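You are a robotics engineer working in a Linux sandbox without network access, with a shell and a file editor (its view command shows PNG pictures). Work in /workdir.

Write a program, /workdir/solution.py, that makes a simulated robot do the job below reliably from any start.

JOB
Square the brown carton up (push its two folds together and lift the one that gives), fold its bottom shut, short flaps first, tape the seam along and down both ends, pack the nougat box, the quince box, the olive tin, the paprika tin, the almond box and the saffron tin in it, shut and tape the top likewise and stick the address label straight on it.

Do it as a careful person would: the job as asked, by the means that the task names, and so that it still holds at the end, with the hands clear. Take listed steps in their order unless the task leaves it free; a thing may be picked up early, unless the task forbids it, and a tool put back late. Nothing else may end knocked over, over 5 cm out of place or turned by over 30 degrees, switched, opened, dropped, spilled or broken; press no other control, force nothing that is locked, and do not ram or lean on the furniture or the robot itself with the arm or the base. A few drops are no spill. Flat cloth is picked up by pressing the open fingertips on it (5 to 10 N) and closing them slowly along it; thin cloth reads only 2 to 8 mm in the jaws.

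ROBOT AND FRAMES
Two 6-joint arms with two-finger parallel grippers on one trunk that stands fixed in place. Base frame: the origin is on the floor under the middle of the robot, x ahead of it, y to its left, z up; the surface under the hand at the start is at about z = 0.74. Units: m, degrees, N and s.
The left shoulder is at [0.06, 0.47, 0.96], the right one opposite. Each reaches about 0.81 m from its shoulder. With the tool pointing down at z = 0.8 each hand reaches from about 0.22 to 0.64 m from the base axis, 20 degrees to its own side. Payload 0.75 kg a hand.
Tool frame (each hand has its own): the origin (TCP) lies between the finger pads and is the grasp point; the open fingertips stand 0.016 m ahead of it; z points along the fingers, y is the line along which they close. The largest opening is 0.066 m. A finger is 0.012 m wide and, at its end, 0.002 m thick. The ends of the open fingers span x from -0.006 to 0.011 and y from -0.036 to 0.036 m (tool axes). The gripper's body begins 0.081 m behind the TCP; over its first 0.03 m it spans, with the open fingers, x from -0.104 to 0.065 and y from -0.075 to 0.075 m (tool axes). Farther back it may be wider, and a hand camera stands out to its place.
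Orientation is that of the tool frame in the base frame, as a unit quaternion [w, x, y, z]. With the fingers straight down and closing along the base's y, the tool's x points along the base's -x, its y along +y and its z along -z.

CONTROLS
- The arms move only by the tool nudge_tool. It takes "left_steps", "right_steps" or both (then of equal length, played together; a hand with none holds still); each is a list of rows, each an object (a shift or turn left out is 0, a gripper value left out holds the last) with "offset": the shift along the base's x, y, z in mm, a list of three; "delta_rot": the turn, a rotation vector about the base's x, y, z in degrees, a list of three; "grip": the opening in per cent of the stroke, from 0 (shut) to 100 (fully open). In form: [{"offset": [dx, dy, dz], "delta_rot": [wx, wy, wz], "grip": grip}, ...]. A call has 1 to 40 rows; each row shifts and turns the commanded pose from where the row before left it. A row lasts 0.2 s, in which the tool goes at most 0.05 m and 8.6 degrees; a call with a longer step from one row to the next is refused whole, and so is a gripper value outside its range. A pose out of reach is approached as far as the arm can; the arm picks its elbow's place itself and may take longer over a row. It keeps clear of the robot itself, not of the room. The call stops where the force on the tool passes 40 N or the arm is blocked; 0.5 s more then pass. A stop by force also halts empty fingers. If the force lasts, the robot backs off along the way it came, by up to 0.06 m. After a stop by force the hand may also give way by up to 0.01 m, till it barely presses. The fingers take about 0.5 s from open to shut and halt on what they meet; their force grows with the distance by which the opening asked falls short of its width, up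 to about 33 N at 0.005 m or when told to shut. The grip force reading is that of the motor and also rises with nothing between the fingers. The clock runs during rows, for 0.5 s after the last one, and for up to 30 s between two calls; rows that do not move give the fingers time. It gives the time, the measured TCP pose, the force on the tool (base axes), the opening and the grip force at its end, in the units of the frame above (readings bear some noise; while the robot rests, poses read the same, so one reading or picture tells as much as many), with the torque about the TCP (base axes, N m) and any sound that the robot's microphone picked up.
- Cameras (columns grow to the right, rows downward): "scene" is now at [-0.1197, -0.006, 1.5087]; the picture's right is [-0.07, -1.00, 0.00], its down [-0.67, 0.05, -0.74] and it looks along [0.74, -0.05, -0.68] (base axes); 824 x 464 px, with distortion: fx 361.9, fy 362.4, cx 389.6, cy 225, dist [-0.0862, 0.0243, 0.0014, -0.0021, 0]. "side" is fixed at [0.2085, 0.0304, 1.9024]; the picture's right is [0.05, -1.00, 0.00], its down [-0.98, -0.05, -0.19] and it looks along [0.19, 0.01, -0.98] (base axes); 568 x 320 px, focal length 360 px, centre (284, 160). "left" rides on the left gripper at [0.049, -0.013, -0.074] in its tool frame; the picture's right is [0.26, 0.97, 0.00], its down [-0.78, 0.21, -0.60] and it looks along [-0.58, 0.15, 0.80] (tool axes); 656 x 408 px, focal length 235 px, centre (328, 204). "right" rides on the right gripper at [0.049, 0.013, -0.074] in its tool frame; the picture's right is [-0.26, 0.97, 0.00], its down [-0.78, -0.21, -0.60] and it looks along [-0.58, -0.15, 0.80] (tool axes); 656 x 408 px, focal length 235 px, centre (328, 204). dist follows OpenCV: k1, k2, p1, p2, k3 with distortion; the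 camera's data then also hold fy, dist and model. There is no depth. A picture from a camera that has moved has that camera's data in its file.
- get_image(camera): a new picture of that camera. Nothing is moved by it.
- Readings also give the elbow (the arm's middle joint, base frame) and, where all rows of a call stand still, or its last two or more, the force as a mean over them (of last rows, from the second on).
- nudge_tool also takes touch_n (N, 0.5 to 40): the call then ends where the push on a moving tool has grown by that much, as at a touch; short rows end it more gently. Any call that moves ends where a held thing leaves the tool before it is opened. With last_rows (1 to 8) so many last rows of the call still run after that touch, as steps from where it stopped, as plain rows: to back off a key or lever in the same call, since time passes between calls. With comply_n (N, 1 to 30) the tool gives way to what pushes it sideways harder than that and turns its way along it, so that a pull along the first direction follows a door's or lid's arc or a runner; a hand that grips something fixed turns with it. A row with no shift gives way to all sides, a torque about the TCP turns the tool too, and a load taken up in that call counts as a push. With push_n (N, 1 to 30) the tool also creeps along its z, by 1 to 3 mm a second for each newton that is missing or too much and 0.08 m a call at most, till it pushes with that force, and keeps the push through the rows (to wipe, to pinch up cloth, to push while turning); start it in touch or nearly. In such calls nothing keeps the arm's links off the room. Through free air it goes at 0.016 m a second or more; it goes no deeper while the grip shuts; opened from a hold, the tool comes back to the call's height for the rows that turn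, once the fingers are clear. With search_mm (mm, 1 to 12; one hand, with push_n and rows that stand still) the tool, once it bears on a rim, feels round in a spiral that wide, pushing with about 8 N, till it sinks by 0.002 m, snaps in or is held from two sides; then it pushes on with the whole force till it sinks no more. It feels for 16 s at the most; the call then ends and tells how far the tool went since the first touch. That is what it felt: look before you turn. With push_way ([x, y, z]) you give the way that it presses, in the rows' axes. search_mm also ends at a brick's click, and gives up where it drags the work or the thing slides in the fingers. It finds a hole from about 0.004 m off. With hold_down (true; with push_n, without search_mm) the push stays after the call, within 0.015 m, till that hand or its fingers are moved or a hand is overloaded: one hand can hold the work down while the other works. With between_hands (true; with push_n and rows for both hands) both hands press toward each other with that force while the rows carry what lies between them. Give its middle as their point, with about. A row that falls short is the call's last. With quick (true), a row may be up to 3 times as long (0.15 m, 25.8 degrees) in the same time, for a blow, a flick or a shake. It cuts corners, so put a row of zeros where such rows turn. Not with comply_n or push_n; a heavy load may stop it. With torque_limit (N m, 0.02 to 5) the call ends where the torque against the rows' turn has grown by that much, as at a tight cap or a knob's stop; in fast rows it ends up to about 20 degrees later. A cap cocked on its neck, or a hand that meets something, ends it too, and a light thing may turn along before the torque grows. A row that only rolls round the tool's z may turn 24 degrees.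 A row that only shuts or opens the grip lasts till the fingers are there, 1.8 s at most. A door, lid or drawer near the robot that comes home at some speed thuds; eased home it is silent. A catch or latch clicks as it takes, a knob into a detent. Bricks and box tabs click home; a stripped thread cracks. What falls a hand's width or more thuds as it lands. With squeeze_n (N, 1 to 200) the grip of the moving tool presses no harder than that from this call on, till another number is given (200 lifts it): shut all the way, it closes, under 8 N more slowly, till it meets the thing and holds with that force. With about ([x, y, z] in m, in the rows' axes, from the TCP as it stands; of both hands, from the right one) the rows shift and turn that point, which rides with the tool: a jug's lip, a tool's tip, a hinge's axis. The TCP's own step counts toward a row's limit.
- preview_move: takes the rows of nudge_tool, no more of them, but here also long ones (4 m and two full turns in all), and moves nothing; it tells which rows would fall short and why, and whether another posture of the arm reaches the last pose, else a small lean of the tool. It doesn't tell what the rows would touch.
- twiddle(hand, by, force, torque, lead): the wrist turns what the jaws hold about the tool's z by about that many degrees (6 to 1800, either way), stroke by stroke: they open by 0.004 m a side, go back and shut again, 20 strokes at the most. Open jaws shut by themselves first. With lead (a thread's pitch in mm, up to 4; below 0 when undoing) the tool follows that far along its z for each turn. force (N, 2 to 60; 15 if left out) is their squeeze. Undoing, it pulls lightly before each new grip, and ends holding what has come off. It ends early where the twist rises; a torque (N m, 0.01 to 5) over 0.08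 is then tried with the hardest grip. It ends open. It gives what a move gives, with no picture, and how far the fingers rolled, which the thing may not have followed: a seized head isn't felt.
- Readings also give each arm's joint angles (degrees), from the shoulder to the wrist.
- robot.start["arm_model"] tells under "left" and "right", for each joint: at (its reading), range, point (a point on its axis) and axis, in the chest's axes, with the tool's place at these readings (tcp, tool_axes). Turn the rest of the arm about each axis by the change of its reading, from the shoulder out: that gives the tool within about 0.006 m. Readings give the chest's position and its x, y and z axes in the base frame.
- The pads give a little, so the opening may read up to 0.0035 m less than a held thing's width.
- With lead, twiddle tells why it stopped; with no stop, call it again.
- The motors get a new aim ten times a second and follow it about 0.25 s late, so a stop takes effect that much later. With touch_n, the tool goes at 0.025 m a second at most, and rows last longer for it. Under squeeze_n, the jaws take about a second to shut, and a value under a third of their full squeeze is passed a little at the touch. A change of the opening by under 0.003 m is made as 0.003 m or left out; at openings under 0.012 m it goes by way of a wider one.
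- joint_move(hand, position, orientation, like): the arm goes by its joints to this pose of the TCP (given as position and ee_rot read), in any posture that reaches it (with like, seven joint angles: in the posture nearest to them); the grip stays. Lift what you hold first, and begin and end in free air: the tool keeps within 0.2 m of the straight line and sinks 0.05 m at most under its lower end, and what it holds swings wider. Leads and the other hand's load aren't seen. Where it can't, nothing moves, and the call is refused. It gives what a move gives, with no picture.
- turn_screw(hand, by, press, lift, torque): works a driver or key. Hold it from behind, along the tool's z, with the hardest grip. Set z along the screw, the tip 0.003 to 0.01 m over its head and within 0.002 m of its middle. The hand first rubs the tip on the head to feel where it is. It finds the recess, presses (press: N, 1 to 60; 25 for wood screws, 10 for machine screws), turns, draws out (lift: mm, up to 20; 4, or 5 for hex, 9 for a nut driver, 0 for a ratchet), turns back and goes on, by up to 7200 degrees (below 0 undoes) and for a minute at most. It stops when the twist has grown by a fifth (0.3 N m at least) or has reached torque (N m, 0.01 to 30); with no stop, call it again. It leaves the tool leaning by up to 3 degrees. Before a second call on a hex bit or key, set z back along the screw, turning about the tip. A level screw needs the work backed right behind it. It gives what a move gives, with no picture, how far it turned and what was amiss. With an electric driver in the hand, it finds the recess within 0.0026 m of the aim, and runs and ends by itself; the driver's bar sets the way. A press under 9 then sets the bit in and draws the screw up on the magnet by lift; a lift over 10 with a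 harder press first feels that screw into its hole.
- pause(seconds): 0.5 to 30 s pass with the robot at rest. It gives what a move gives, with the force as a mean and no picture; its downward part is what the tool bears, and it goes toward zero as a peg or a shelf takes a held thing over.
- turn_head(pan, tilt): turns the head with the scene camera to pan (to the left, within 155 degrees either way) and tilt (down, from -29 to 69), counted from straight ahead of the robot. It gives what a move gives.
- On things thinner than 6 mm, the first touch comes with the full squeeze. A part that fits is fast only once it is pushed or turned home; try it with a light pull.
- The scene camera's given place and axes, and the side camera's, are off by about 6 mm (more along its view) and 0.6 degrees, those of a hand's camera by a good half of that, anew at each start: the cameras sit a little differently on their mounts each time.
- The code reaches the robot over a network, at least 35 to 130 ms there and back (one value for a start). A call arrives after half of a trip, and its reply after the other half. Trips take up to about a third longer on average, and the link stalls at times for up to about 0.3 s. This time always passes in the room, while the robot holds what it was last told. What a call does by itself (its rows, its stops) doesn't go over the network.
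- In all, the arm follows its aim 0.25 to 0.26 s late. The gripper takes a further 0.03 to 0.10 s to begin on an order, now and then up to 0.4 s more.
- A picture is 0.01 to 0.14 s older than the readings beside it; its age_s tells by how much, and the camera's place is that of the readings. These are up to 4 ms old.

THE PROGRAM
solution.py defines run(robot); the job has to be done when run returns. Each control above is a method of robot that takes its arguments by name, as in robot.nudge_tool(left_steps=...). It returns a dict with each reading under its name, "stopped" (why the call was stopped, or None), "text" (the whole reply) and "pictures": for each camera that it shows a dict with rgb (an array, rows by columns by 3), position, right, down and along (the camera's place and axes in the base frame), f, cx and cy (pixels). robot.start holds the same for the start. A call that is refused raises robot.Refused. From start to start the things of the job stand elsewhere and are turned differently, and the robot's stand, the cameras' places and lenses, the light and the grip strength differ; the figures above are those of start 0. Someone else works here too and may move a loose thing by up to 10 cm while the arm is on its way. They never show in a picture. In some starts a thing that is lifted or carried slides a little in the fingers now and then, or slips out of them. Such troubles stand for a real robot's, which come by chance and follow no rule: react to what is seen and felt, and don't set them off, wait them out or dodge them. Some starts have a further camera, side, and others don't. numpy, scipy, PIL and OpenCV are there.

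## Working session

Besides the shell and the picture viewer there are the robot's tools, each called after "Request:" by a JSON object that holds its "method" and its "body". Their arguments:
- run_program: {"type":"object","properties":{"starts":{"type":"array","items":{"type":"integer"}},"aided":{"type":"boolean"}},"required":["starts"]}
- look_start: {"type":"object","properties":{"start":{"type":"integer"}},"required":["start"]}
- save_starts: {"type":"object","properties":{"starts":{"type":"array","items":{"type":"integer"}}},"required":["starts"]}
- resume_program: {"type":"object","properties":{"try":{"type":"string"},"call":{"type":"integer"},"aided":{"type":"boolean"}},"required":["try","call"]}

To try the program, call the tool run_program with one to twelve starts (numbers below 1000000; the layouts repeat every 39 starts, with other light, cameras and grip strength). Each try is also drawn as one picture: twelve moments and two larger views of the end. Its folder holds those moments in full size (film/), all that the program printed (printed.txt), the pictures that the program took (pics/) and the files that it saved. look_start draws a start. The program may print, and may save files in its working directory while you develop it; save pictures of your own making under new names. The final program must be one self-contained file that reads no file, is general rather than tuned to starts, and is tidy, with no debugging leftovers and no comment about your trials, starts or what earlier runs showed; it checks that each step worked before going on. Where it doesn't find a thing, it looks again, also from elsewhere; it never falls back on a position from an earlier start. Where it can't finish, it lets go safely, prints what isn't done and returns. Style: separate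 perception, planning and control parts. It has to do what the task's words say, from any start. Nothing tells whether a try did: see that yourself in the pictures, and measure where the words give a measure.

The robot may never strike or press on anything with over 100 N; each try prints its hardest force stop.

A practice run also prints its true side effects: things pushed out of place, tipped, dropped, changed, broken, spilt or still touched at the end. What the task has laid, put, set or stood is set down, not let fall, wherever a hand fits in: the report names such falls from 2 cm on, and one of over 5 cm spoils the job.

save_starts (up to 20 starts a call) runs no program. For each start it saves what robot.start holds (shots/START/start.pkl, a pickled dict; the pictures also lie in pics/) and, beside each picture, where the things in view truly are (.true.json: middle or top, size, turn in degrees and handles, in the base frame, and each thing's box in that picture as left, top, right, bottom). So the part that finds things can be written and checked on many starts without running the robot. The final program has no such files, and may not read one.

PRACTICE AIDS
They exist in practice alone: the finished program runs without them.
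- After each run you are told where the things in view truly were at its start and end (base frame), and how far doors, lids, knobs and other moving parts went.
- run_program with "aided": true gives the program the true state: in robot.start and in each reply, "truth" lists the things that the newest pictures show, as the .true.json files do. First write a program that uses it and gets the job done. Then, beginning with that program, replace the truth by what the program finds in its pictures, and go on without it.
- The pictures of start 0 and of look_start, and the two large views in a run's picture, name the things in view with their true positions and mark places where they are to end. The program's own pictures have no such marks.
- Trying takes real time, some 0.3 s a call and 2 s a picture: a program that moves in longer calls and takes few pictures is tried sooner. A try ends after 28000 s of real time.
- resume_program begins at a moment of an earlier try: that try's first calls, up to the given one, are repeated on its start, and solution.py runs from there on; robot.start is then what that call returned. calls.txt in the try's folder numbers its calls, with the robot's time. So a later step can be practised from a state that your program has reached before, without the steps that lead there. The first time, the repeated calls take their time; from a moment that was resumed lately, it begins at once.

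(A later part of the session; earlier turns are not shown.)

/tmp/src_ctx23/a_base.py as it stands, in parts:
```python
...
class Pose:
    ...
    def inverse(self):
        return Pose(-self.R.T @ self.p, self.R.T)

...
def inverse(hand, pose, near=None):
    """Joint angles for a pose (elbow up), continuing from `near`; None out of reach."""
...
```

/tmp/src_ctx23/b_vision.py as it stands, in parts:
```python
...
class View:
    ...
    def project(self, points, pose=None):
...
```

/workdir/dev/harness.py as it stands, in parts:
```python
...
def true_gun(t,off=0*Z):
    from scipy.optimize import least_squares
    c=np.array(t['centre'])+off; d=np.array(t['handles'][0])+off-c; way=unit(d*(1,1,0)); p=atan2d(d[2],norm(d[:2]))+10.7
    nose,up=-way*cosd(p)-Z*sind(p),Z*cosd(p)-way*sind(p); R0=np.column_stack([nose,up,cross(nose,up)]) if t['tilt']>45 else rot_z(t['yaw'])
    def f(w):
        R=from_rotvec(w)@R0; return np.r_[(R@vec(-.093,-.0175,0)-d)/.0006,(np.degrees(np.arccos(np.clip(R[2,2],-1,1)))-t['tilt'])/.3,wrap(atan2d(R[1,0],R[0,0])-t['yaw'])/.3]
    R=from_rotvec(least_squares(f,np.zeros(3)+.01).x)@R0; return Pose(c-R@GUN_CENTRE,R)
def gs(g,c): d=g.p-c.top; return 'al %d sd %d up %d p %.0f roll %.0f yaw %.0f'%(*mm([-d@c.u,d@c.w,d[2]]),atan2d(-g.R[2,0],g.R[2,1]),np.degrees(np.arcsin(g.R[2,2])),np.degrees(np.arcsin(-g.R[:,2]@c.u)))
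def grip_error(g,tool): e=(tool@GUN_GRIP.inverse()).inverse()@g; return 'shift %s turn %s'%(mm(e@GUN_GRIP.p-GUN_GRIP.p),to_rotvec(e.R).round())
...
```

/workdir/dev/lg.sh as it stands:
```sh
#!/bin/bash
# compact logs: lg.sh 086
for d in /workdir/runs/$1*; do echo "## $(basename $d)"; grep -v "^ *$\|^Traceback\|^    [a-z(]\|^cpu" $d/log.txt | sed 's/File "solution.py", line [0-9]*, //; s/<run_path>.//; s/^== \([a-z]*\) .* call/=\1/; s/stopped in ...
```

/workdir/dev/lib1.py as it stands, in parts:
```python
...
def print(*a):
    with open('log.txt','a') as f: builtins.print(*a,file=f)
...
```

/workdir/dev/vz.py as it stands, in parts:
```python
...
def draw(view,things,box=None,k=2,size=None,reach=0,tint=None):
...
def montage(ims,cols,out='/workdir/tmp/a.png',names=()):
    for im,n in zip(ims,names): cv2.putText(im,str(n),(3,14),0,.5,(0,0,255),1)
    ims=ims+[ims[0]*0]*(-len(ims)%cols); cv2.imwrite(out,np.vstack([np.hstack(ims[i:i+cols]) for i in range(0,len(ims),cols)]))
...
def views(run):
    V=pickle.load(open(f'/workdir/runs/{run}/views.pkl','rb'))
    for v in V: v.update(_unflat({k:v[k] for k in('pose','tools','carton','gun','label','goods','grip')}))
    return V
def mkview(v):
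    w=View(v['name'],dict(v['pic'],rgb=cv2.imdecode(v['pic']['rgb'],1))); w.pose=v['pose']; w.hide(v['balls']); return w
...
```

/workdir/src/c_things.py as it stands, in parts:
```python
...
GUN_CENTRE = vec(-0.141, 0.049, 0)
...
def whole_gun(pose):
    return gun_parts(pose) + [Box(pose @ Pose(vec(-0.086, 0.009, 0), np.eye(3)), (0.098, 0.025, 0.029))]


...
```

Request:
{"method": "run_program", "body": {"starts": [463,464,465,466,467,470,472,477], "aided": true}}

```text
start 463: the program ran to its end; ended at 1161 s after 553 calls; force stops 0; side effects: none; picture: runs/129_start463/film.png
truly, at the start (base frame, m): brown carton middle [0.412, 0.083, 0.742], turned -61.0 degrees; nougat box middle [0.474, 0.36, 0.762], turned 111.0 degrees; brown carton inside top [0.375, 0.063, 0.813], turned -61.0 degrees; quince box middle [0.567, 0.34, 0.767], turned 111.0 degrees; olive tin middle [0.53, 0.438, 0.765], turned 111.0 degrees; paprika tin middle [0.645, 0.36, 0.77], turned 111.0 degrees; almond box middle [0.605, 0.466, 0.768], turned 111.0 degrees; saffron tin middle [0.685, 0.436, 0.762], turned 111.0 degrees; address label middle [0.463, -0.442, 0.815], turned -64.0 degrees; brown carton front bottom flap middle [0.339, 0.043, 0.742], turned to 0.0 degrees (shut 90.0, open 0.0); brown carton left bottom flap middle [0.325, 0.075, 0.748], turned to 0.0 degrees (shut 90.0, open 0.0); brown carton back bottom flap middle [0.405, -0.08, 0.751], turned to 0.0 degrees (shut 90.0, open 0.0); brown carton left wall middle [0.396, 0.113, 0.748], turned to 2.0 degrees (shut 90.0, open 0.0); brown carton left top flap middle [0.466, 0.152, 0.748], turned to 0.0 degrees (shut 90.0, open 0.0); brown carton back wall middle [0.479, -0.04, 0.751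], turned to 178.0 degrees (shut 90.0, open 0.0); brown carton front top flap middle [0.486, 0.123, 0.742], turned to 0.0 degrees (shut 90.0, open 0.0)
truly, at the end (base frame, m): brown carton middle [0.334, 0.019, 0.79], turned 28.0 degrees; nougat box middle [0.421, -0.026, 0.759], turned -64.0 degrees; brown carton inside top [0.368, -0.045, 0.748], turned 28.0 degrees; quince box middle [0.38, -0.072, 0.76], turned -62.0 degrees; olive tin middle [0.31, -0.056, 0.762], turned -61.0 degrees; paprika tin middle [0.347, -0.011, 0.763], turned 118.0 degrees; almond box middle [0.383, -0.074, 0.795], turned 119.0 degrees; saffron tin middle [0.347, -0.013, 0.795], turned 123.0 degrees; address label middle [0.387, -0.073, 0.84], turned -63.0 degrees; label feeder middle [0.497, -0.425, 0.777], turned -64.0 degrees; goods board middle [0.567, 0.396, 0.745], turned 111.0 degrees; green tape gun middle [0.461, -0.243, 0.769], turned -3.0 degrees
truly, parts that move: brown carton front bottom flap turns from 90 (shut) to 0 (open) degrees: 0 at the start, -2 to 90.6 on the way, 90 at the end; brown carton left bottom flap turns from 90 (shut) to 0 (open) degrees: 0 at the start, 0 to 140.6 on the way, 89.7 at the end; brown carton back bottom flap turns from 90 (shut) to 0 (open) degrees: 0 at the start, -9.5 to 90.6 on the way, 90 at the end; brown carton left wall turns from 90 (shut) to 0 (open) degrees: 2 at the start, 2 to 135 on the way, 89.7 at the end; brown carton left top flap turns from 90 (shut) to 0 (open) degrees: 0 at the start, 0 to 139.6 on the way, 93.7 at the end; brown carton back wall turns from 90 (shut) to 0 (open) degrees: 178 at the start, 45 to 178 on the way, 90.3 at the end; brown carton front top flap turns from 90 (shut) to 0 (open) degrees: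 0 at the start, -121.8 to 90.7 on the way, 90.6 at the end; brown carton back top flap turns from 90 (shut) to 0 (open) degrees: 0 at the start, -128.8 to 90.7 on the way, 90.6 at the end

start 464: the program ran to its end; ended at 1113 s after 591 calls; force stops 0; side effects: none; picture: runs/129_start464/film.png
truly, at the start (base frame, m): brown carton middle [0.365, 0.212, 0.742], turned -77.0 degrees; nougat box middle [0.397, 0.609, 0.762], turned 4.0 degrees; brown carton inside top [0.324, 0.202, 0.813], turned -77.0 degrees; quince box middle [0.351, 0.526, 0.767], turned 4.0 degrees; olive tin middle [0.455, 0.533, 0.765], turned 4.0 degrees; paprika tin middle [0.346, 0.446, 0.77], turned 4.0 degrees; almond box middle [0.46, 0.453, 0.768], turned 4.0 degrees; saffron tin middle [0.407, 0.385, 0.762], turned 4.0 degrees; address label middle [0.431, -0.337, 0.815], turned -123.0 degrees; brown carton back bottom flap middle [0.316, 0.056, 0.751], turned to 0.0 degrees (shut 90.0, open 0.0); brown carton back wall middle [0.397, 0.076, 0.751], turned to 178.0 degrees (shut 90.0, open 0.0); goods board middle [0.404, 0.51, 0.745], turned 4.0 degrees; brown carton front bottom flap middle [0.283, 0.192, 0.742], turned to 0.0 degrees (shut 90.0, open 0.0); brown carton left top flap middle [0.434, 0.265, 0.748], turned to 0.0 degrees (shut 90.0, open 0.0); brown carton left wall middle [0.357, 0.246, 0.748], turned to 2.0 degrees (shut 90.0, open 0.0); brown carton left bottom flap middle [0.279, 0.227, 0.748], turned to 0.0 degrees (shut 90.0, open 0.0)
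truly, at the end (base frame, m): brown carton middle [0.336, 0.004, 0.859], turned -151.0 degrees; nougat box middle [0.397, 0.609, 0.762], turned 4.0 degrees; brown carton inside top [0.371, -0.059, 0.901], turned -151.0 degrees; quince box middle [0.351, 0.526, 0.767], turned 4.0 degrees; olive tin middle [0.455, 0.533, 0.765], turned 4.0 degrees; paprika tin middle [0.346, 0.446, 0.77], turned 4.0 degrees; almond box middle [0.46, 0.453, 0.768], turned 4.0 degrees; saffron tin middle [0.407, 0.385, 0.762], turned 4.0 degrees; address label middle [0.431, -0.337, 0.815], turned -123.0 degrees; goods board middle [0.404, 0.51, 0.745], turned 4.0 degrees; label feeder middle [0.463, -0.358, 0.777], turned -123.0 degrees; brown carton back wall middle [0.406, -0.122, 0.859], turned to 90.2 degrees (shut 90.0, open 0.0); brown carton right bottom flap middle [0.309, -0.094, 0.903], turned to 90.0 degrees (shut 90.0, open 0.0); green tape gun middle [0.431, -0.215, 0.769], turned 15.0 degrees; brown carton back bottom flap middle [0.388, -0.091, 0.907], turned to 90.3 degrees (shut 90.0, open 0.0); brown carton right wall middle [0.277, -0.111, 0.859], turned to 89.8 degrees (shut 90.0, open 0.0)
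truly, parts that move: brown carton back bottom flap turns from 90 (shut) to 0 (open) degrees: 0 at the start, -9.1 to 90.8 on the way, 90.3 at the end; brown carton back wall turns from 90 (shut) to 0 (open) degrees: 178 at the start, 45 to 178 on the way, 90.2 at the end; brown carton front bottom flap turns from 90 (shut) to 0 (open) degrees: 0 at the start, -2 to 90.8 on the way, 90.3 at the end; brown carton left top flap turns from 90 (shut) to 0 (open) degrees: 0 at the start, 0 to 0 on the way, 0 at the end; brown carton left wall turns from 90 (shut) to 0 (open) degrees: 2 at the start, 2 to 135 on the way, 89.8 at the end; brown carton left bottom flap turns from 90 (shut) to 0 (open) degrees: 0 at the start, 0 to 139.2 on the way, 90 at the end; brown carton back top flap turns from 90 (shut) to 0 (open) degrees: 0 at the start, 0 to 3.5 on the way, 1.4 at the end; brown carton front top flap turns from 90 (shut) to 0 (open) degrees: 0 at the start, 0 to 0.8 on the way, 0.2 at the end

start 465: the program ran to its end; ended at 1013 s after 511 calls; force stops 0; side effects: none; picture: runs/129_start465/film.png
truly, at the start (base frame, m): brown carton middle [0.437, -0.027, 0.742], turned -87.0 degrees; nougat box middle [0.559, 0.32, 0.762], turned -57.0 degrees; brown carton inside top [0.394, -0.029, 0.813], turned -87.0 degrees; quince box middle [0.463, 0.319, 0.767], turned -57.0 degrees; olive tin middle [0.52, 0.232, 0.765], turned -57.0 degrees; paprika tin middle [0.391, 0.284, 0.77], turned -57.0 degrees; almond box middle [0.453, 0.188, 0.768], turned -57.0 degrees; saffron tin middle [0.369, 0.201, 0.762], turned -57.0 degrees; address label middle [0.453, -0.55, 0.815], turned -75.0 degrees; goods board middle [0.475, 0.265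, 0.745], turned -57.0 degrees; brown carton back bottom flap middle [0.359, -0.17, 0.751], turned to 0.0 degrees (shut 90.0, open 0.0); brown carton front bottom flap middle [0.353, -0.031, 0.742], turned to 0.0 degrees (shut 90.0, open 0.0); brown carton left bottom flap middle [0.355, 0.005, 0.748], turned to 0.0 degrees (shut 90.0, open 0.0); brown carton back wall middle [0.443, -0.167, 0.751], turned to 178.0 degrees (shut 90.0, open 0.0); brown carton left wall middle [0.435, 0.008, 0.748], turned to 2.0 degrees (shut 90.0, open 0.0); brown carton back top flap middle [0.527, -0.163, 0.751], turned to 0.0 degrees (shut 90.0, open 0.0)
truly, at the end (base frame, m): brown carton middle [0.332, 0.017, 0.79], turned 29.0 degrees; nougat box middle [0.42, -0.024, 0.759], turned -60.0 degrees; brown carton inside top [0.367, -0.046, 0.748], turned 29.0 degrees; quince box middle [0.38, -0.071, 0.76], turned -61.0 degrees; olive tin middle [0.308, -0.055, 0.762], turned -62.0 degrees; paprika tin middle [0.349, -0.012, 0.763], turned -61.0 degrees; almond box middle [0.384, -0.072, 0.795], turned -61.0 degrees; saffron tin middle [0.346, -0.007, 0.795], turned 119.0 degrees; address label middle [0.386, -0.076, 0.84], turned -59.0 degrees; label feeder middle [0.489, -0.54, 0.777], turned -75.0 degrees; green tape gun middle [0.458, -0.356, 0.769], turned 12.0 degrees; goods board middle [0.475, 0.265, 0.745], turned -57.0 degrees
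truly, parts that move: brown carton back bottom flap turns from 90 (shut) to 0 (open) degrees: 0 at the start, -10.2 to 90.7 on the way, 90 at the end; brown carton front bottom flap turns from 90 (shut) to 0 (open) degrees: 0 at the start, -1.9 to 90.7 on the way, 90 at the end; brown carton left bottom flap turns from 90 (shut) to 0 (open) degrees: 0 at the start, 0 to 144.3 on the way, 89.7 at the end; brown carton back wall turns from 90 (shut) to 0 (open) degrees: 178 at the start, 45 to 178 on the way, 90.2 at the end; brown carton left wall turns from 90 (shut) to 0 (open) degrees: 2 at the start, 2 to 135 on the way, 89.8 at the end; brown carton back top flap turns from 90 (shut) to 0 (open) degrees: 0 at the start, -125.4 to 90.8 on the way, 90.7 at the end; brown carton front top flap turns from 90 (shut) to 0 (open) degrees: 0 at the start, -124.4 to 90.8 on the way, 90.7 at the end; brown carton left top flap turns from 90 (shut) to 0 (open) degrees: 0 at the start, 0 to 139.2 on the way, 94.5 at the end

start 466: the program ran to its end; ended at 1094 s after 539 calls; force stops 0; side effects: none; picture: runs/129_start466/film.png
truly, at the start (base frame, m): brown carton middle [0.403, 0.084, 0.742], turned -102.0 degrees; nougat box middle [0.535, 0.519, 0.762], turned 10.0 degrees; brown carton inside top [0.362, 0.093, 0.813], turned -102.0 degrees; quince box middle [0.498, 0.431, 0.767], turned 10.0 degrees; olive tin middle [0.601, 0.45, 0.765], turned 10.0 degrees; paprika tin middle [0.503, 0.351, 0.77], turned 10.0 degrees; almond box middle [0.615, 0.371, 0.768], turned 10.0 degrees; saffron tin middle [0.571, 0.298, 0.762], turned 10.0 degrees; address label middle [0.474, -0.427, 0.815], turned -101.0 degrees; brown carton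 back bottom flap middle [0.292, -0.035, 0.751], turned to 0.0 degrees (shut 90.0, open 0.0); brown carton back wall middle [0.374, -0.053, 0.751], turned to 178.0 degrees (shut 90.0, open 0.0); brown carton front bottom flap middle [0.321, 0.101, 0.742], turned to 0.0 degrees (shut 90.0, open 0.0); brown carton left bottom flap middle [0.332, 0.135, 0.748], turned to 0.0 degrees (shut 90.0, open 0.0); brown carton left wall middle [0.41, 0.119, 0.748], turned to 2.0 degrees (shut 90.0, open 0.0); brown carton back top flap middle [0.456, -0.07, 0.751], turned to 0.0 degrees (shut 90.0, open 0.0); goods board middle [0.553, 0.421, 0.745], turned 10.0 degrees
truly, at the end (base frame, m): brown carton middle [0.336, 0.02, 0.79], turned 28.0 degrees; quince box middle [0.385, -0.068, 0.76], turned 120.0 degrees; olive tin middle [0.312, -0.053, 0.762], turned -61.0 degrees; paprika tin middle [0.352, -0.009, 0.763], turned 117.0 degrees; almond box middle [0.385, -0.069, 0.795], turned -63.0 degrees; saffron tin middle [0.354, -0.006, 0.795], turned -61.0 degrees; address label middle [0.391, -0.077, 0.84], turned -63.0 degrees; label feeder middle [0.511, -0.434, 0.777], turned -101.0 degrees; goods board middle [0.553, 0.421, 0.745], turned 10.0 degrees; green tape gun middle [0.458, -0.253, 0.769], turned 1.0 degrees
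truly, parts that move: brown carton back bottom flap turns from 90 (shut) to 0 (open) degrees: 0 at the start, -9.6 to 90.8 on the way, 90 at the end; brown carton back wall turns from 90 (shut) to 0 (open) degrees: 178 at the start, 45 to 178 on the way, 90.1 at the end; brown carton front bottom flap turns from 90 (shut) to 0 (open) degrees: 0 at the start, -1.4 to 90.8 on the way, 90 at the end; brown carton left bottom flap turns from 90 (shut) to 0 (open) degrees: 0 at the start, 0 to 139 on the way, 89.7 at the end; brown carton left wall turns from 90 (shut) to 0 (open) degrees: 2 at the start, 2 to 135 on the way, 89.9 at the end; brown carton back top flap turns from 90 (shut) to 0 (open) degrees: 0 at the start, -131.6 to 90.9 on the way, 90.8 at the end; brown carton front top flap turns from 90 (shut) to 0 (open) degrees: 0 at the start, -119.7 to 90.9 on the way, 90.8 at the end; brown carton left top flap turns from 90 (shut) to 0 (open) degrees: 0 at the start, 0 to 139.1 on the way, 96.1 at the end

start 467: the program ran to its end; ended at 1139 s after 568 calls; force stops 0; side effects: none; picture: runs/129_start467/film.png
truly, at the start (base frame, m): brown carton middle [0.346, 0.183, 0.742], turned -64.0 degrees; nougat box middle [0.376, 0.448, 0.762], turned 84.0 degrees; brown carton inside top [0.308, 0.164, 0.813], turned -64.0 degrees; quince box middle [0.45, 0.388, 0.767], turned 84.0 degrees; olive tin middle [0.461, 0.491, 0.765], turned 84.0 degrees; paprika tin middle [0.529, 0.369, 0.77], turned 84.0 degrees; almond box middle [0.541, 0.483, 0.768], turned 84.0 degrees; saffron tin middle [0.598, 0.419, 0.762], turned 84.0 degrees; address label middle [0.402, -0.48, 0.815], turned -56.0 degrees; brown carton back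 bottom flap middle [0.331, 0.02, 0.751], turned to 0.0 degrees (shut 90.0, open 0.0); brown carton back wall middle [0.407, 0.057, 0.751], turned to 178.0 degrees (shut 90.0, open 0.0); brown carton back top flap middle [0.482, 0.093, 0.751], turned to 0.0 degrees (shut 90.0, open 0.0); brown carton front bottom flap middle [0.271, 0.146, 0.742], turned to 0.0 degrees (shut 90.0, open 0.0); brown carton left bottom flap middle [0.259, 0.18, 0.748], turned to 0.0 degrees (shut 90.0, open 0.0); brown carton left wall middle [0.331, 0.214, 0.748], turned to 2.0 degrees (shut 90.0, open 0.0); brown carton front top flap middle [0.422, 0.219, 0.742], turned to 0.0 degrees (shut 90.0, open 0.0)
truly, at the end (base frame, m): brown carton middle [0.33, 0.019, 0.79], turned 29.0 degrees; nougat box middle [0.416, -0.024, 0.759], turned -63.0 degrees; quince box middle [0.375, -0.07, 0.76], turned 120.0 degrees; olive tin middle [0.304, -0.054, 0.762], turned -61.0 degrees; paprika tin middle [0.345, -0.01, 0.763], turned 116.0 degrees; almond box middle [0.376, -0.071, 0.795], turned 120.0 degrees; saffron tin middle [0.343, -0.006, 0.795], turned -61.0 degrees; address label middle [0.379, -0.077, 0.84], turned -59.0 degrees; label feeder middle [0.433, -0.459, 0.777], turned -56.0 degrees; goods board middle [0.476, 0.437, 0.745], turned 84.0 degrees; green tape gun middle [0.455, -0.252, 0.769], turned 2.0 degrees
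truly, parts that move: brown carton back bottom flap turns from 90 (shut) to 0 (open) degrees: 0 at the start, -9.1 to 91.1 on the way, 90 at the end; brown carton back wall turns from 90 (shut) to 0 (open) degrees: 178 at the start, 45 to 178 on the way, 90.1 at the end; brown carton back top flap turns from 90 (shut) to 0 (open) degrees: 0 at the start, -127.1 to 90.8 on the way, 90.7 at the end; brown carton front bottom flap turns from 90 (shut) to 0 (open) degrees: 0 at the start, -1.5 to 91.1 on the way, 90 at the end; brown carton left bottom flap turns from 90 (shut) to 0 (open) degrees: 0 at the start, 0 to 143 on the way, 89.7 at the end; brown carton left wall turns from 90 (shut) to 0 (open) degrees: 2 at the start, 2 to 135 on the way, 89.9 at the end; brown carton front top flap turns from 90 (shut) to 0 (open) degrees: 0 at the start, -122.5 to 90.8 on the way, 90.7 at the end; brown carton left top flap turns from 90 (shut) to 0 (open) degrees: 0 at the start, -0.3 to 139.3 on the way, 94.8 at the end

start 470: the program ran to its end; ended at 1352 s after 646 calls; force stops 0; side effects: none; picture: runs/129_start470/film.png
truly, at the start (base frame, m): nougat box middle [0.337, 0.191, 0.762], turned 178.0 degrees; brown carton inside top [0.371, 0.014, 0.814], turned -89.0 degrees; quince box middle [0.392, 0.269, 0.767], turned 178.0 degrees; olive tin middle [0.289, 0.273, 0.765], turned 178.0 degrees; paprika tin middle [0.406, 0.348, 0.77], turned 178.0 degrees; almond box middle [0.292, 0.353, 0.768], turned 178.0 degrees; saffron tin middle [0.351, 0.415, 0.762], turned 178.0 degrees; address label middle [0.346, -0.504, 0.815], turned -83.0 degrees; brown carton back bottom flap middle [0.332, -0.127, 0.751], turned to 0.0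 degrees (shut 90.0, open 0.0); brown carton back wall middle [0.416, -0.125, 0.751], turned to 178.0 degrees (shut 90.0, open 0.0); brown carton front bottom flap middle [0.329, 0.013, 0.742], turned to -0.0 degrees (shut 90.0, open 0.0); brown carton left bottom flap middle [0.332, 0.049, 0.748], turned to 0.0 degrees (shut 90.0, open 0.0); brown carton left wall middle [0.412, 0.05, 0.748], turned to 2.0 degrees (shut 90.0, open 0.0); brown carton back top flap middle [0.5, -0.123, 0.751], turned to 0.0 degrees (shut 90.0, open 0.0); brown carton front top flap middle [0.497, 0.017, 0.742], turned to -0.0 degrees (shut 90.0, open 0.0); brown carton left top flap middle [0.492, 0.052, 0.748], turned to 0.0 degrees (shut 90.0, open 0.0)
truly, at the end (base frame, m): brown carton middle [0.34, 0.017, 0.79], turned 29.0 degrees; nougat box middle [0.427, -0.02, 0.759], turned -61.0 degrees; brown carton inside top [0.376, -0.046, 0.748], turned 29.0 degrees; quince box middle [0.388, -0.072, 0.76], turned -60.0 degrees; olive tin middle [0.315, -0.054, 0.762], turned -58.0 degrees; paprika tin middle [0.357, -0.012, 0.763], turned 120.0 degrees; almond box middle [0.388, -0.071, 0.795], turned -61.0 degrees; saffron tin middle [0.352, -0.012, 0.795], turned -62.0 degrees; address label middle [0.392, -0.076, 0.84], turned -62.0 degrees; label feeder middle [0.384, -0.499, 0.777], turned -83.0 degrees; green tape gun middle [0.367, -0.285, 0.769], turned -13.0 degrees; goods board middle [0.341, 0.291, 0.745], turned 178.0 degrees
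truly, parts that move: brown carton back bottom flap turns from 90 (shut) to 0 (open) degrees: 0 at the start, -9.7 to 91 on the way, 90 at the end; brown carton back wall turns from 90 (shut) to 0 (open) degrees: 178 at the start, 45 to 178 on the way, 90 at the end; brown carton front bottom flap turns from 90 (shut) to 0 (open) degrees: -0 at the start, -1.6 to 90.9 on the way, 90 at the end; brown carton left bottom flap turns from 90 (shut) to 0 (open) degrees: 0 at the start, 0 to 143.3 on the way, 89.7 at the end; brown carton left wall turns from 90 (shut) to 0 (open) degrees: 2 at the start, 2 to 135 on the way, 90 at the end; brown carton back top flap turns from 90 (shut) to 0 (open) degrees: 0 at the start, -126.2 to 90.9 on the way, 90.8 at the end; brown carton front top flap turns from 90 (shut) to 0 (open) degrees: -0 at the start, -123.8 to 90.9 on the way, 90.8 at the end; brown carton left top flap turns from 90 (shut) to 0 (open) degrees: 0 at the start, 0 to 139.6 on the way, 96.1 at the end

start 472: the program ran to its end; ended at 1112 s after 521 calls; force stops 0; side effects: none; picture: runs/129_start472/film.png
truly, at the start (base frame, m): brown carton middle [0.457, -0.043, 0.742], turned -86.0 degrees; nougat box middle [0.488, 0.174, 0.762], turned -157.0 degrees; brown carton inside top [0.415, -0.046, 0.813], turned -86.0 degrees; quince box middle [0.505, 0.268, 0.767], turned -157.0 degrees; olive tin middle [0.409, 0.227, 0.765], turned -157.0 degrees; paprika tin middle [0.484, 0.345, 0.77], turned -157.0 degrees; almond box middle [0.379, 0.301, 0.768], turned -157.0 degrees; saffron tin middle [0.406, 0.382, 0.762], turned -157.0 degrees; address label middle [0.416, -0.535, 0.815], turned -108.0 degrees; goods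 board middle [0.45, 0.266, 0.745], turned -157.0 degrees; brown carton front bottom flap middle [0.373, -0.049, 0.742], turned to 0.0 degrees (shut 90.0, open 0.0); brown carton left bottom flap middle [0.374, -0.013, 0.748], turned to 0.0 degrees (shut 90.0, open 0.0); brown carton back bottom flap middle [0.382, -0.188, 0.751], turned to 0.0 degrees (shut 90.0, open 0.0); brown carton left wall middle [0.454, -0.008, 0.748], turned to 2.0 degrees (shut 90.0, open 0.0); brown carton back wall middle [0.466, -0.183, 0.751], turned to 178.0 degrees (shut 90.0, open 0.0); brown carton left top flap middle [0.534, -0.003, 0.748], turned to 0.0 degrees (shut 90.0, open 0.0)
truly, at the end (base frame, m): brown carton middle [0.329, 0.018, 0.79], turned 29.0 degrees; nougat box middle [0.416, -0.018, 0.759], turned -62.0 degrees; brown carton inside top [0.364, -0.044, 0.748], turned 29.0 degrees; quince box middle [0.376, -0.071, 0.76], turned -62.0 degrees; olive tin middle [0.301, -0.052, 0.762], turned -61.0 degrees; paprika tin middle [0.343, -0.012, 0.763], turned 119.0 degrees; almond box middle [0.376, -0.072, 0.795], turned -62.0 degrees; saffron tin middle [0.342, -0.012, 0.795], turned 119.0 degrees; address label middle [0.381, -0.076, 0.84], turned -63.0 degrees; label feeder middle [0.453, -0.546, 0.777], turned -108.0 degrees; green tape gun middle [0.454, -0.356, 0.769], turned -7.0 degrees; goods board middle [0.45, 0.266, 0.745], turned -157.0 degrees
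truly, parts that move: brown carton front bottom flap turns from 90 (shut) to 0 (open) degrees: 0 at the start, -1.7 to 90.4 on the way, 90 at the end; brown carton left bottom flap turns from 90 (shut) to 0 (open) degrees: 0 at the start, 0 to 143.3 on the way, 89.7 at the end; brown carton back bottom flap turns from 90 (shut) to 0 (open) degrees: 0 at the start, -9.8 to 90.4 on the way, 90 at the end; brown carton left wall turns from 90 (shut) to 0 (open) degrees: 2 at the start, 2 to 135 on the way, 89.4 at the end; brown carton back wall turns from 90 (shut) to 0 (open) degrees: 178 at the start, 45 to 178 on the way, 90.6 at the end; brown carton left top flap turns from 90 (shut) to 0 (open) degrees: 0 at the start, 0 to 138.8 on the way, 93.6 at the end; brown carton front top flap turns from 90 (shut) to 0 (open) degrees: 0 at the start, -122.5 to 90.7 on the way, 90.6 at the end; brown carton back top flap turns from 90 (shut) to 0 (open) degrees: 0 at the start, -123.2 to 90.8 on the way, 90.6 at the end

start 477: the program ran to its end; ended at 1181 s after 584 calls; force stops 0; side effects: none; picture: runs/129_start477/film.png
truly, at the start (base frame, m): brown carton middle [0.437, 0.085, 0.742], turned -92.0 degrees; nougat box middle [0.601, 0.29, 0.762], turned -180.0 degrees; brown carton inside top [0.395, 0.087, 0.813], turned -92.0 degrees; quince box middle [0.652, 0.37, 0.767], turned -180.0 degrees; olive tin middle [0.548, 0.369, 0.765], turned -180.0 degrees; paprika tin middle [0.661, 0.45, 0.77], turned -180.0 degrees; almond box middle [0.547, 0.449, 0.768], turned -180.0 degrees; saffron tin middle [0.604, 0.514, 0.762], turned -180.0 degrees; address label middle [0.417, -0.436, 0.815], turned -74.0 degrees; brown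 carton back bottom flap middle [0.348, -0.052, 0.751], turned to 0.0 degrees (shut 90.0, open 0.0); goods board middle [0.6, 0.39, 0.745], turned -180.0 degrees; brown carton back wall middle [0.432, -0.055, 0.751], turned to 178.0 degrees (shut 90.0, open 0.0); brown carton front bottom flap middle [0.353, 0.088, 0.742], turned to 0.0 degrees (shut 90.0, open 0.0); brown carton left bottom flap middle [0.358, 0.123, 0.748], turned to 0.0 degrees (shut 90.0, open 0.0); brown carton left wall middle [0.438, 0.12, 0.748], turned to 2.0 degrees (shut 90.0, open 0.0); brown carton back top flap middle [0.515, -0.058, 0.751], turned to 0.0 degrees (shut 90.0, open 0.0)
truly, at the end (base frame, m): brown carton middle [0.333, 0.022, 0.79], turned 30.0 degrees; nougat box middle [0.427, -0.014, 0.759], turned 120.0 degrees; quince box middle [0.385, -0.068, 0.76], turned 120.0 degrees; olive tin middle [0.308, -0.052, 0.762], turned 120.0 degrees; paprika tin middle [0.347, -0.008, 0.763], turned 121.0 degrees; almond box middle [0.384, -0.068, 0.795], turned 120.0 degrees; saffron tin middle [0.349, -0.007, 0.795], turned 122.0 degrees; address label middle [0.387, -0.07, 0.84], turned -58.0 degrees; label feeder middle [0.454, -0.426, 0.777], turned -74.0 degrees; green tape gun middle [0.506, -0.257, 0.769], turned -1.0 degrees; goods board middle [0.6, 0.39, 0.745], turned -180.0 degrees
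truly, parts that move: brown carton back bottom flap turns from 90 (shut) to 0 (open) degrees: 0 at the start, -10 to 90.9 on the way, 90 at the end; brown carton back wall turns from 90 (shut) to 0 (open) degrees: 178 at the start, 45 to 178 on the way, 90.3 at the end; brown carton front bottom flap turns from 90 (shut) to 0 (open) degrees: 0 at the start, -2 to 90.9 on the way, 90 at the end; brown carton left bottom flap turns from 90 (shut) to 0 (open) degrees: 0 at the start, 0 to 138.6 on the way, 89.7 at the end; brown carton left wall turns from 90 (shut) to 0 (open) degrees: 2 at the start, 2 to 135 on the way, 89.7 at the end; brown carton back top flap turns from 90 (shut) to 0 (open) degrees: 0 at the start, -123.5 to 90.8 on the way, 90.7 at the end; brown carton front top flap turns from 90 (shut) to 0 (open) degrees: 0 at the start, -125.1 to 90.8 on the way, 90.6 at the end; brown carton left top flap turns from 90 (shut) to 0 (open) degrees: 0 at the start, 0 to 139.1 on the way, 94.3 at the end
```

```bash
cd /workdir; dev/lg.sh 129 190 | sed 's/ t[0-9]* *=/ =/g; s/  */ /g' | grep -v "abreast\|span True\|POP \| far \|^flat\| gun \|address label" | cut -c1-170; grep -n "far \| gun " runs/129_start464/log.txt | cut -c1-220
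```

```text
## 129_start463
=finding 0 t0 
=squaring 46 t103 
=standing 82 =folding 91 t202 
=taping 164 t385 
 taped True 231 s 261 360 r 572 l 615 345
=turning 231 t501 
=packing 265 t596 
 saffron tin 375 !!VISION [-5, 6, 0] 1 tilt 0
=folding 388 t821 
=taping 451 t979 
 taped True 517 s 209 335 r 573 l 598 311
=sticking 517 t1093 
 LABEL side 1 skew 13.7 seen 9.8/0.79
=putting 553 == end call 553 t1160 
## 129_start464
=finding 0 t0 
=squaring 72 t152 
=standing 104 t225 
 which 113 on [393, 12] y-90 c79.2 [1, -1, 0, 0] !!VISION on [392, 20] y-90 c85.6 [-1, 2, 2, 1]
=folding 113 t247 
 line_up 118 on [393, 12] y-90 c79.2 [1, 0, 0, 0] !!VISION on [392, 18] y-90 c83.8 [-1, 3, 3, 1]
=taping 216 t479 
 taped False 287 s 281 392 r 605 l 647 27
 taped False 380 s 280 356 r 533 l 645 30
 taped False 473 s 282 360 r 527 l 639 27
 taped False 566 s 280 363 r 535 l 655 27
 in run
 in tape
Failure: the tape does not take

## 129_start465
=finding 0 t0 
=squaring 44 t95 
=standing 74 =folding 83 t187 
=taping 126 t282 
 taped True 193 s 251 143 r 633 l 603 436
=turning 193 =packing 223 =folding 347 t679 
=taping 405 t830 
 taped True 473 s 203 177 r 539 l 577 292
=sticking 473 t942 
 LABEL side 1 skew 13.9 seen 13.6/0.74
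=putting 511 == end call 511 t1012 
## 129_start466
=finding 0 t0 
=squaring 46 t100 
=standing 70 =folding 79 t175 
=taping 137 t308 
 taped True 208 s 224 133 r 599 l 594 302
=turning 208 t421 
=packing 234 =folding 354 t709 
=taping 431 t914 
 taped True 503 s 169 204 r 514 l 597 218
=sticking 503 t1027 
 LABEL side -1 skew -13.8 seen -8.2/0.71
=putting 539 == end call 539 t1094 
## 129_start467
=finding 0 t0 
=squaring 46 t106 
=standing 99 =folding 108 t236 
=taping 170 t376 
 taped True 236 s 295 171 r 615 l 550 375
=turning 236 t484 
=packing 265 =folding 391 t792 
=taping 457 t953 
 taped True 528 s 212 161 r 529 l 515 267
=sticking 528 t1067 
 LABEL side 1 skew 13.9 seen 12.8/0.65
=putting 568 == end call 568 t1138 
## 129_start470
=finding 0 t0 
=squaring 72 t158 
=standing 103 =folding 112 t258 
=taping 233 t523 
 taped True 303 s 326 384 r 598 l 586 226
=turning 303 =packing 334 t741 
 nougat box 353 !!VISION [-7, 0, 0] 0 tilt 0
=folding 453 t968 
=taping 516 t1126 
 taped True 589 s 280 289 r 600 l 556 182
=sticking 589 t1255 
 LABEL side 1 skew 59.6 seen 56.0/0.75
=putting 620 == end call 646 t1352 
## 129_start472
=finding 0 t0 
=squaring 45 t97 
=standing 76 =folding 85 t193 
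=taping 129 t292 
 taped True 194 s 228 119 r 599 l 594 324
=turning 194 =packing 225 t480 
 nougat box 250 !!VISION [-25, 9, 0] 7 tilt 0
 dropped 254 nougat box True [100, 42, 24] [464, 184, 762] true ([463, 183, 762], 0)
=folding 349 t718 
=taping 425 t921 
 taped True 488 s 182 183 r 585 l 553 284
=sticking 488 t1028 
 LABEL side 1 skew -13.8 seen -11.1/0.76
=putting 521 == end call 521 t1111 
## 129_start477
=finding 0 t0 
=squaring 45 t100 
=standing 69 =folding 78 t177 
=taping 199 t441 
 taped True 267 s 192 282 r 531 l 507 278
=turning 267 =packing 294 =folding 419 t845 
=taping 481 t998 
 taped True 548 s 176 239 r 531 l 510 263
=sticking 548 t1112 
 LABEL side 1 skew 13.7 seen 10.9/0.50
=putting 584 == end call 584 t1180 
13:   far 14:4.1 17:3.6 18:3.8 w22.3
17:   far 14:3.3 18:4.1 w22.1
21:   far 14:3.8 18:3.2 w22.1
25:   far 14:2.9 18:3.5 w21.8
```

```bash
cd /workdir && export PYTHONPATH=dev:tmp:$PYTHONPATH OMP_NUM_THREADS=1; for d in runs/12[79]_*; do echo ${d: -3} $(grep "  far \|taped" $d/log.txt | sed 's/taped \(.\)[a-z]* .*/\1 |/; s/ *far//' | tr '\n' ' '); done; sed -n '/^GUN_GRIP/,/^def pinning/p' src/e_plan.py | head -120; grep -n "GUN_GRIP *=" -B12 src/*.py | head -30; cat tmp/far.txt
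```

```text
404 14:3.0 18:4.1 w21.7 T | 14:4.2 17:3.9 18:3.7 w21.7 is_taped 548 ? up [370, -45] y30 c91.2 [90, 89, 90, 89] T |
411 14:3.9 18:3.6 18:3.0 w21.8 T | 14:3.7 18:3.9 w21.8 T |
412 14:3.7 18:5.0 w21.7 T | 14:4.7 w21.7 T |
413 14:4.1 17:4.9 w21.8 T | 14:3.2 18:4.1 w21.8 is_taped 531 ? up [368, -45] y28 c91.6 [90, 89, 90, 90] T |
414 14:4.2 17:3.9 18:3.3 w22.0 T | 14:3.5 18:4.0 w22.0 F | 14:3.9 18:4.2 18:3.6 w22.0 is_taped 616 ? up [371, -45] y30 c91.6 [90, 90, 90, 90] T |
415 14:3.5 18:5.0 w21.7 T | 14:2.5 18:4.1 w21.7 T |
416 14:4.3 16:4.8 w21.7 T | 14:2.6 18:4.6 w21.7 T |
417 14:3.8 18:4.1 18:4.0 w21.7 T | 14:4.5 w21.7 is_taped 504 ? up [368, -43] y29 c91.6 [90, 89, 90, 89] T |
418 14:4.1 17:4.9 w21.6 T | 14:4.1 17:4.9 w21.6 is_taped 464 ? up [369, -45] y29 c91.2 [90, 89, 90, 90] T |
419 14:5.0 w21.6 T | 14:3.3 18:4.8 w22.0 is_taped 551 ? up [371, -44] y29 c89.6 [90, 90, 90, 89] T |
420 14:3.7 18:4.3 w22.0 T | 14:4.2 17:3.3 18:4.1 w21.8 T |
421 14:3.6 18:4.6 w21.8 T | 14:4.4 16:4.5 w21.8 is_taped 558 ? up [369, -45] y29 c91.1 [90, 89, 90, 89] T |
463 14:5.4 w21.6 T | 14:4.2 17:4.6 w21.6 T |
464 14:4.1 17:3.6 18:3.8 w22.3 F | 14:3.3 18:4.1 w22.1 F | 14:3.8 18:3.2 w22.1 F | 14:2.9 18:3.5 w21.8 F |
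465 14:4.9 w21.7 T | 14:3.6 18:4.6 w21.7 T |
466 14:4.4 16:4.0 18:4.9 w21.8 T | 14:3.4 18:4.7 w21.8 is_taped 496 ? up [370, -43] y28 c90.7 [90, 89, 90, 89] T |
467 14:4.0 18:4.4 18:4.8 w21.8 T | 14:4.4 w21.8 is_taped 521 ? up [369, -46] y28 c90.4 [90, 89, 90, 89] T |
470 14:4.5 w21.7 T | 14:4.2 17:4.5 w21.7 T |
472 14:4.2 17:4.2 18:4.7 w21.7 T | 14:4.8 w21.7 T |
477 14:4.0 17:4.9 w21.6 T | 14:3.4 18:3.7 w21.6 is_taped 541 ? up [369, -44] y29 c90.0 [90, 89, 90, 89] T |
GUN_GRIP, *MOVING_GRIPS = (Pose(vec(-0.178, 0.0325, z), rot_y(tilt) @ DOWN) for z, tilt in ((0.008, -44), (-0.004, -10), (-0.004, 15)))
GUN_WEIGHT, GUN_MIDDLE = 2.8, vec(-0.12, 0.049, 0)


def gun_load(grip):
    return np.c_[grip.inverse() @ GUN_BALLS[:, :3], GUN_BALLS[:, 3]]


def gun_stop(gun, grip, force=0 * Z):
    """The stop that has the gun at this pose, carried, and exerting this force with its roller."""
    tool = gun @ grip
    return tool, wrench(Z * GUN_WEIGHT, gun @ GUN_MIDDLE - tool.p) + wrench(force, gun.p - tool.p)


def fetching_gun(gun, grip):
    """The gun is gripped at stop 2; backward, this puts it down."""
    tool = gun @ grip
    return [stop(tool - tool.R[:, 2] * 0.06 + Z * 0.03), stop(tool - tool.R[:, 2] * 0.035), stop(tool)] + [
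        gun_stop(gun + Z * height, grip) for height in (0.003, 0.02, 0.1)]


NEAR_DEPTHS = (20, 31, 42, 53, 62)

# The roller's middle along the seam and above the lid; the share of the lead by which it is led into an end, which grows up
# the far one as the jaws yield; its push on the lid; the gun's pitch, and its slew, which keeps the side plate off the far edge.
TAPING = {
    "over the far end": [(-0.135, 0.03, 0, 0, 62, 2)],
    "behind the far end": [(-0.139, 0, 0, 0, 68, 2), (-0.136, -0.04, 0, 0, 74, 2)],
    "onto the far end": [(-0.125, -0.04, 1, 0, 78, 2)],
    "up the far end": [(-0.125, -0.024, 1.25, 0, 75, 2), (-0.123, -0.004, 1.45, 0, 71, 1), (-0.12, 0.009, 1, 0, 68, 0),
                       (-0.112, 0.015, 0.6, 0, 67, 0), (-0.103, 0.014, 0.3, 0, 66, 0), (-0.092, 0.01, 0, 4.5, 66, 0)],
    "to the left hand": [(-0.046, 0.01, 0, 4.5, 66, 0)],
    "past the middle": [(0.035, 0.01, 0, 4.5, 56, 0)],
    "to the near edge": [(0.09, 0.01, 0, 4, 44, 0)],
    "round the near edge": [(0.11, 0.01, 0, 3.5, 40, 0), (0.121, 0.007, 0, 2, 38, 0), (0.127, -0.002, 0, 1, 37, 0),
                            (0.128, -0.019, 0, 0, 35, 0)],
    **{("near end", depth): [(0.121, -depth / 1000, -1, 0, 35, 0)] for depth in NEAR_DEPTHS},
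    "off": [(0.135, -0.05, 0, 0, 38, 0), (0.142, -0.02, 0, 0, 42, -3), (0.14, 0.02, 0, 0, 45, -8), (0.135, 0.06, 0, 0, 48, -10)],
}


def rolling_gun(roller, way, pitch, slew):
    nose, up = -way * cosd(pitch) - Z * sind(pitch), Z * cosd(pitch) - way * sind(pitch)
    return Pose(roller, rot_z(-slew) @ np.column_stack([nose, up, cross(nose, up)]))


def taping(carton, grip, *legs, lead=0, ease=8):
    """The gun is drawn toward the robot, handle first; at the ends it is led into the wall by lead.

    Where the elbow would be nearly straight, the handle turns toward the shoulder, by ease at most.
    """
    way, stroke = -carton.u, []
    for along, above, into, down, pitch, slew in (row for leg in legs for row in TAPING[leg]):
        pitch += np.degrees(max(into * lead - 0.006, 0) / 0.18)  # the handle stays back, and the side plate with it
        for turn in np.linspace(0, ease, 9):
            gun = rolling_gun(carton.top + way * (along + into * lead) + Z * above, way, pitch - 0.7 * turn, slew + turn)
            if norm(gun @ grip @ (-Z * HAND_LENGTH) - SHOULDER["right"]) < 0.594:
                break
        stroke.append(gun_stop(gun, grip, (0.25 * way - Z) * down))
    return stroke


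STOWAGE = {  # its spot, along and across the carton; where along its length it is gripped
    "nougat box": ((0.055, -0.004), 0), "quince box": ((0, -0.032), 0.012), "olive tin": ((-0.056, 0.022), -0.012),
    "paprika tin": ((0, 0.041), -0.01), "almond box": ((0, -0.032), 0.008), "saffron tin": ((0, 0.041), -0.004),
}
EMPTY = {spot: 2 * CARD if spot[0] else CARD for spot, _ in STOWAGE.values()}  # how high the pile on each spot is


def too_tall(name, box):
    """Whether it stands on a face on which the flaps would not shut over it."""
    return 2 * box.half[2] > GOODS[name][0][2] + 0.0125


def goods_grip(name, half):
    return at_tips(vec(STOWAGE[name][1], 0, max(half[2] - 0.022, 0.008 - half[2])), frame(leaning(-X, 12), x=X))


def goods_load(name, half):
    """Balls round one of the goods in the hand."""
    return np.array([[*(goods_grip(name, half).inverse() @ (X * side * (half[0] - half[1]))), norm(half[1:])] for side in (-1, 1)])


def picking(name, box):
    """Ways to take one of the goods; the hand looks from the first stop."""
    ways = []
    for turn in (0, 180):
        tool = box.pose @ Pose(0 * Z, rot_z(turn)) @ goods_grip(name, box.half)
        tips = tool @ (Z * TIP)
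        leant = at_tips(tips, frame(within_reach("left", tips, tool.R[:, 2]), y=tool.R[:, 1]))
        ways.append((tool.gap(leant)[1], [stop(leant + Z * z) for z in (0.085, 0.034, 0, 0.03, 0.09)]))
    return [stroke for _, stroke in sorted(ways, key=lambda way: way[0])]


def tipping(box, tool, home):
    """Ways to lean a box that the tool has taken past its balance, so that it lies down at home; it is let go at stop 2."""
    grip, strokes = box.pose.inverse() @ tool, []
    for turn, side in itertools.product((0, 180, 90, 270, 45, 135, 225, 315), (1, -1)):
        R = home.pose.R @ rot_z(turn)
        edge = home.pose.p - R[:, 1] * side * box.half[2] + Z * (0.002 - home.half[2])
        down = Pose(edge, R @ rot_x(-47 * side)) @ Pose(box.half * (0, -side, 1), np.eye(3)) @ grip
        back = down - down.R[:, 2] * 0.045
        strokes.append([stop(p) for p in (down + Z * 0.08, down + Z * 0.015, down, back, back + Z * 0.06)])
    return strokes


def stowing(name, half, carton, spot, piles):
    """Goods at the ends go in leaning, so that the hand clears the short flaps; they are let go at stop 3."""
    along, across = spot
    middle = carton.middle * (1, 1, 0) + carton.u * along + carton.w * across + Z * (TABLE + piles[spot] + half[2])
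    grip, place, tilt = goods_grip(name, half), Pose(middle, rot_z(carton.yaw + 90)), 17 * np.sign(along)
    rise = 0.004 + half[2] * (cosd(tilt) - 1) + half[1] * abs(sind(tilt))
    down = (place.turned(rot(carton.w, -tilt), place.p) + Z * rise) @ grip
    over = (place - carton.u * along * 0.9 - carton.w * across * 0.15 + Z * (rise + 0.045)) @ grip
    top = over + Z * (0.96 - over.p[2]) + carton.w * max(-across, 0)
    return [stop(p) for p in (top, over, down + Z * 0.034, down, down + Z * 0.02, over + Z * 0.01, top)]


def label_pinch(skew):
    """Where fingers that come at this angle to its length hold the label: at its free end, or at a corner of that."""
def _lt(s):
    s.roll('behind the far end', step=0.015); s.steer('behind the far end')
    lead=s.press_on(['onto the far end'], -s.carton.u, *PRESS)
    for i,row in enumerate(TAPING['up the far end']):
        TAPING[('up',i)]=[row]
        if i<3: s.roll(('up',i),lead)
    TAPING['rest']=TAPING['up the far end'][3:]+TAPING['to the left hand']; s.roll('rest',lead)
    s.lift_gun_off(); s.back_off('left', s.carton.w*.04+Z*.04); s.park('left'); s.back_off('right',-s.carton.w*.15); s.note_carton(s.carton)
    v=s.look_at_end("left", 1, (0.165, 0.07), 0.07); wall=s.carton.wall(FAR)
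    log('FAR',mm([tape_contrast(v, wall @ vec(0, CARD / 2, HEIGHT / 2 - d/1000), Z, wall.R[:, 0]) for d in range(6,50,6)]))
    raise KeyboardInterrupt
DevJob.lay_tape=_lt
_run=run
def run(robot):
    try: _run(robot)
    except KeyboardInterrupt: pass
```

```bash
cd /workdir && export PYTHONPATH=dev:tmp:$PYTHONPATH OMP_NUM_THREADS=1; sed -n '/^ROLLER/,/^def gun_green/p' src/c_things.py | head -40; sed -n '/^def taping_station/,/^def packing_station/p' src/e_plan.py; cat > tmp/f1.py <<'E'
from vz import *
V=views('129_start464'); ims=[]
for v in V:
    if 216<v['n']<260 and 'see_gun_in_hand' in v['by']:
        t=v['T'].get('green tape gun'); g=v['tools']['right']@v['grip'].inverse(); t=t and true_gun(t,v['off'])
        print(v['n'],gs(g,v['carton']),'|',t and gs(t,v['carton']),t and grip_error(t,v['tools']['right']),inverse('right',v['tools']['right']).round())
        if len(ims)<2 and v['n']>228: w=mkview(v); u=w.project(g@GUN_CENTRE); ims.append(draw(w,[],box=(*(u-70),*(u+70)),size=(450,450)))
v=[v for v in V if 'see_gun_closely' in v['by']][1]; ims.append(draw(mkview(v),[whole_gun(v['gun'])],size=(450,450)))
montage(ims,3)
E
python3 tmp/f1.py
```

```text
ROLLER = 0.012
GUN_HEIGHT = TABLE + 0.029
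GUN_CENTRE = vec(-0.141, 0.049, 0)
GUN_BALLS = np.array([(0, 0, 0, 0.027), (-0.041, 0.015, 0, 0.034), (-0.105, 0.058, 0, 0.06), (-0.161, 0.032, 0, 0.035)]
                     + [(x, 0.032, 0, 0.019) for x in (-0.21, -0.245, -0.28)])


def gun_parts(pose):
    """The hub, handle and roll of the tape gun: its origin is in the roller, x to the nose, y to the roll."""
    def at(*place):
        return pose @ Pose(vec(*place), np.eye(3))

    return [Cylinder(at(-0.105, 0.058, 0), 0.038, 0.0255), Box(at(-0.229, 0.032, 0), (0.0645, 0.009, 0.0155)),
            Cylinder(at(-0.105, 0.058, 0), 0.054, 0.025)]


def whole_gun(pose):
    return gun_parts(pose) + [Box(pose @ Pose(vec(-0.086, 0.009, 0), np.eye(3)), (0.098, 0.025, 0.029))]


def lying_gun(x):
    """The gun's pose on the table, from the place of its middle."""
    return Pose(vec(x[0], x[1], GUN_HEIGHT), rot_z(x[2])) @ Pose(-GUN_CENTRE, np.eye(3))


def gun_green(view):
def taping_station(room, carton):
    """Where the carton is to stand to be shut and taped."""
    def cost(c):
        return 0 if c is carton else 2.5 + 20 * norm(c.middle - carton.middle) + 0.02 * abs(c.yaw - carton.yaw)

    return best_place([carton] + stations(carton), cost, lambda c: taping_margins(room, c))


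def packing_station(room, carton):
235 al -137 sd 0 up 33 p 62 roll -0 yaw 2 | al -134 sd -4 up 29 p 63 roll -1 yaw 3 shift [4, 0, 6] turn [ 1.  0. -1.] [37. 26. 57. 45. 68. 80.]
237 al -134 sd -3 up -39 p 73 roll 0 yaw 3 | al -134 sd -4 up -41 p 74 roll -0 yaw 3 shift [4, 1, 5] turn [ 1.  1. -1.] [36. 42. 40. 43. 77. 90.]
242 al -88 sd 0 up 12 p 66 roll -0 yaw 0 | al -97 sd 17 up 14 p 64 roll -6 yaw -0 shift [6, 0, 5] turn [3. 6. 3.] [37. 22. 66. 46. 71. 79.]
244 al -42 sd 0 up 10 p 67 roll 0 yaw 0 | al -40 sd 0 up 12 p 68 roll 0 yaw -0 shift [6, 0, 5] turn [3. 6. 2.] [40. 14. 73. 39. 72. 84.]
251 al 37 sd 2 up 11 p 56 roll -0 yaw 0 | al 40 sd 1 up 12 p 57 roll 0 yaw 0 shift [6, 0, 5] turn [3. 5. 2.] [ 45. -11. 108.  42.  53.  75.]
253 al 92 sd 0 up 10 p 45 roll -1 yaw 1 | al 95 sd -1 up 13 p 45 roll -0 yaw 0 shift [4, 0, 5] turn [2. 5. 3.] [ 54. -31. 132.  42.  35.  71.]
255 al 131 sd 0 up -23 p 36 roll 0 yaw -0 | al 135 sd 1 up -20 p 36 roll 1 yaw -1 shift [3, 1, 3] turn [2. 5. 3.] [ 69. -42. 152.  34.  14.  77.]
257 al 130 sd -2 up -20 p 35 roll 0 yaw -0 | al 131 sd 2 up -18 p 36 roll 0 yaw -1 shift [2, 0, 3] turn [3. 5. 2.] [ 67. -42. 152.  45.  14.  66.]
```

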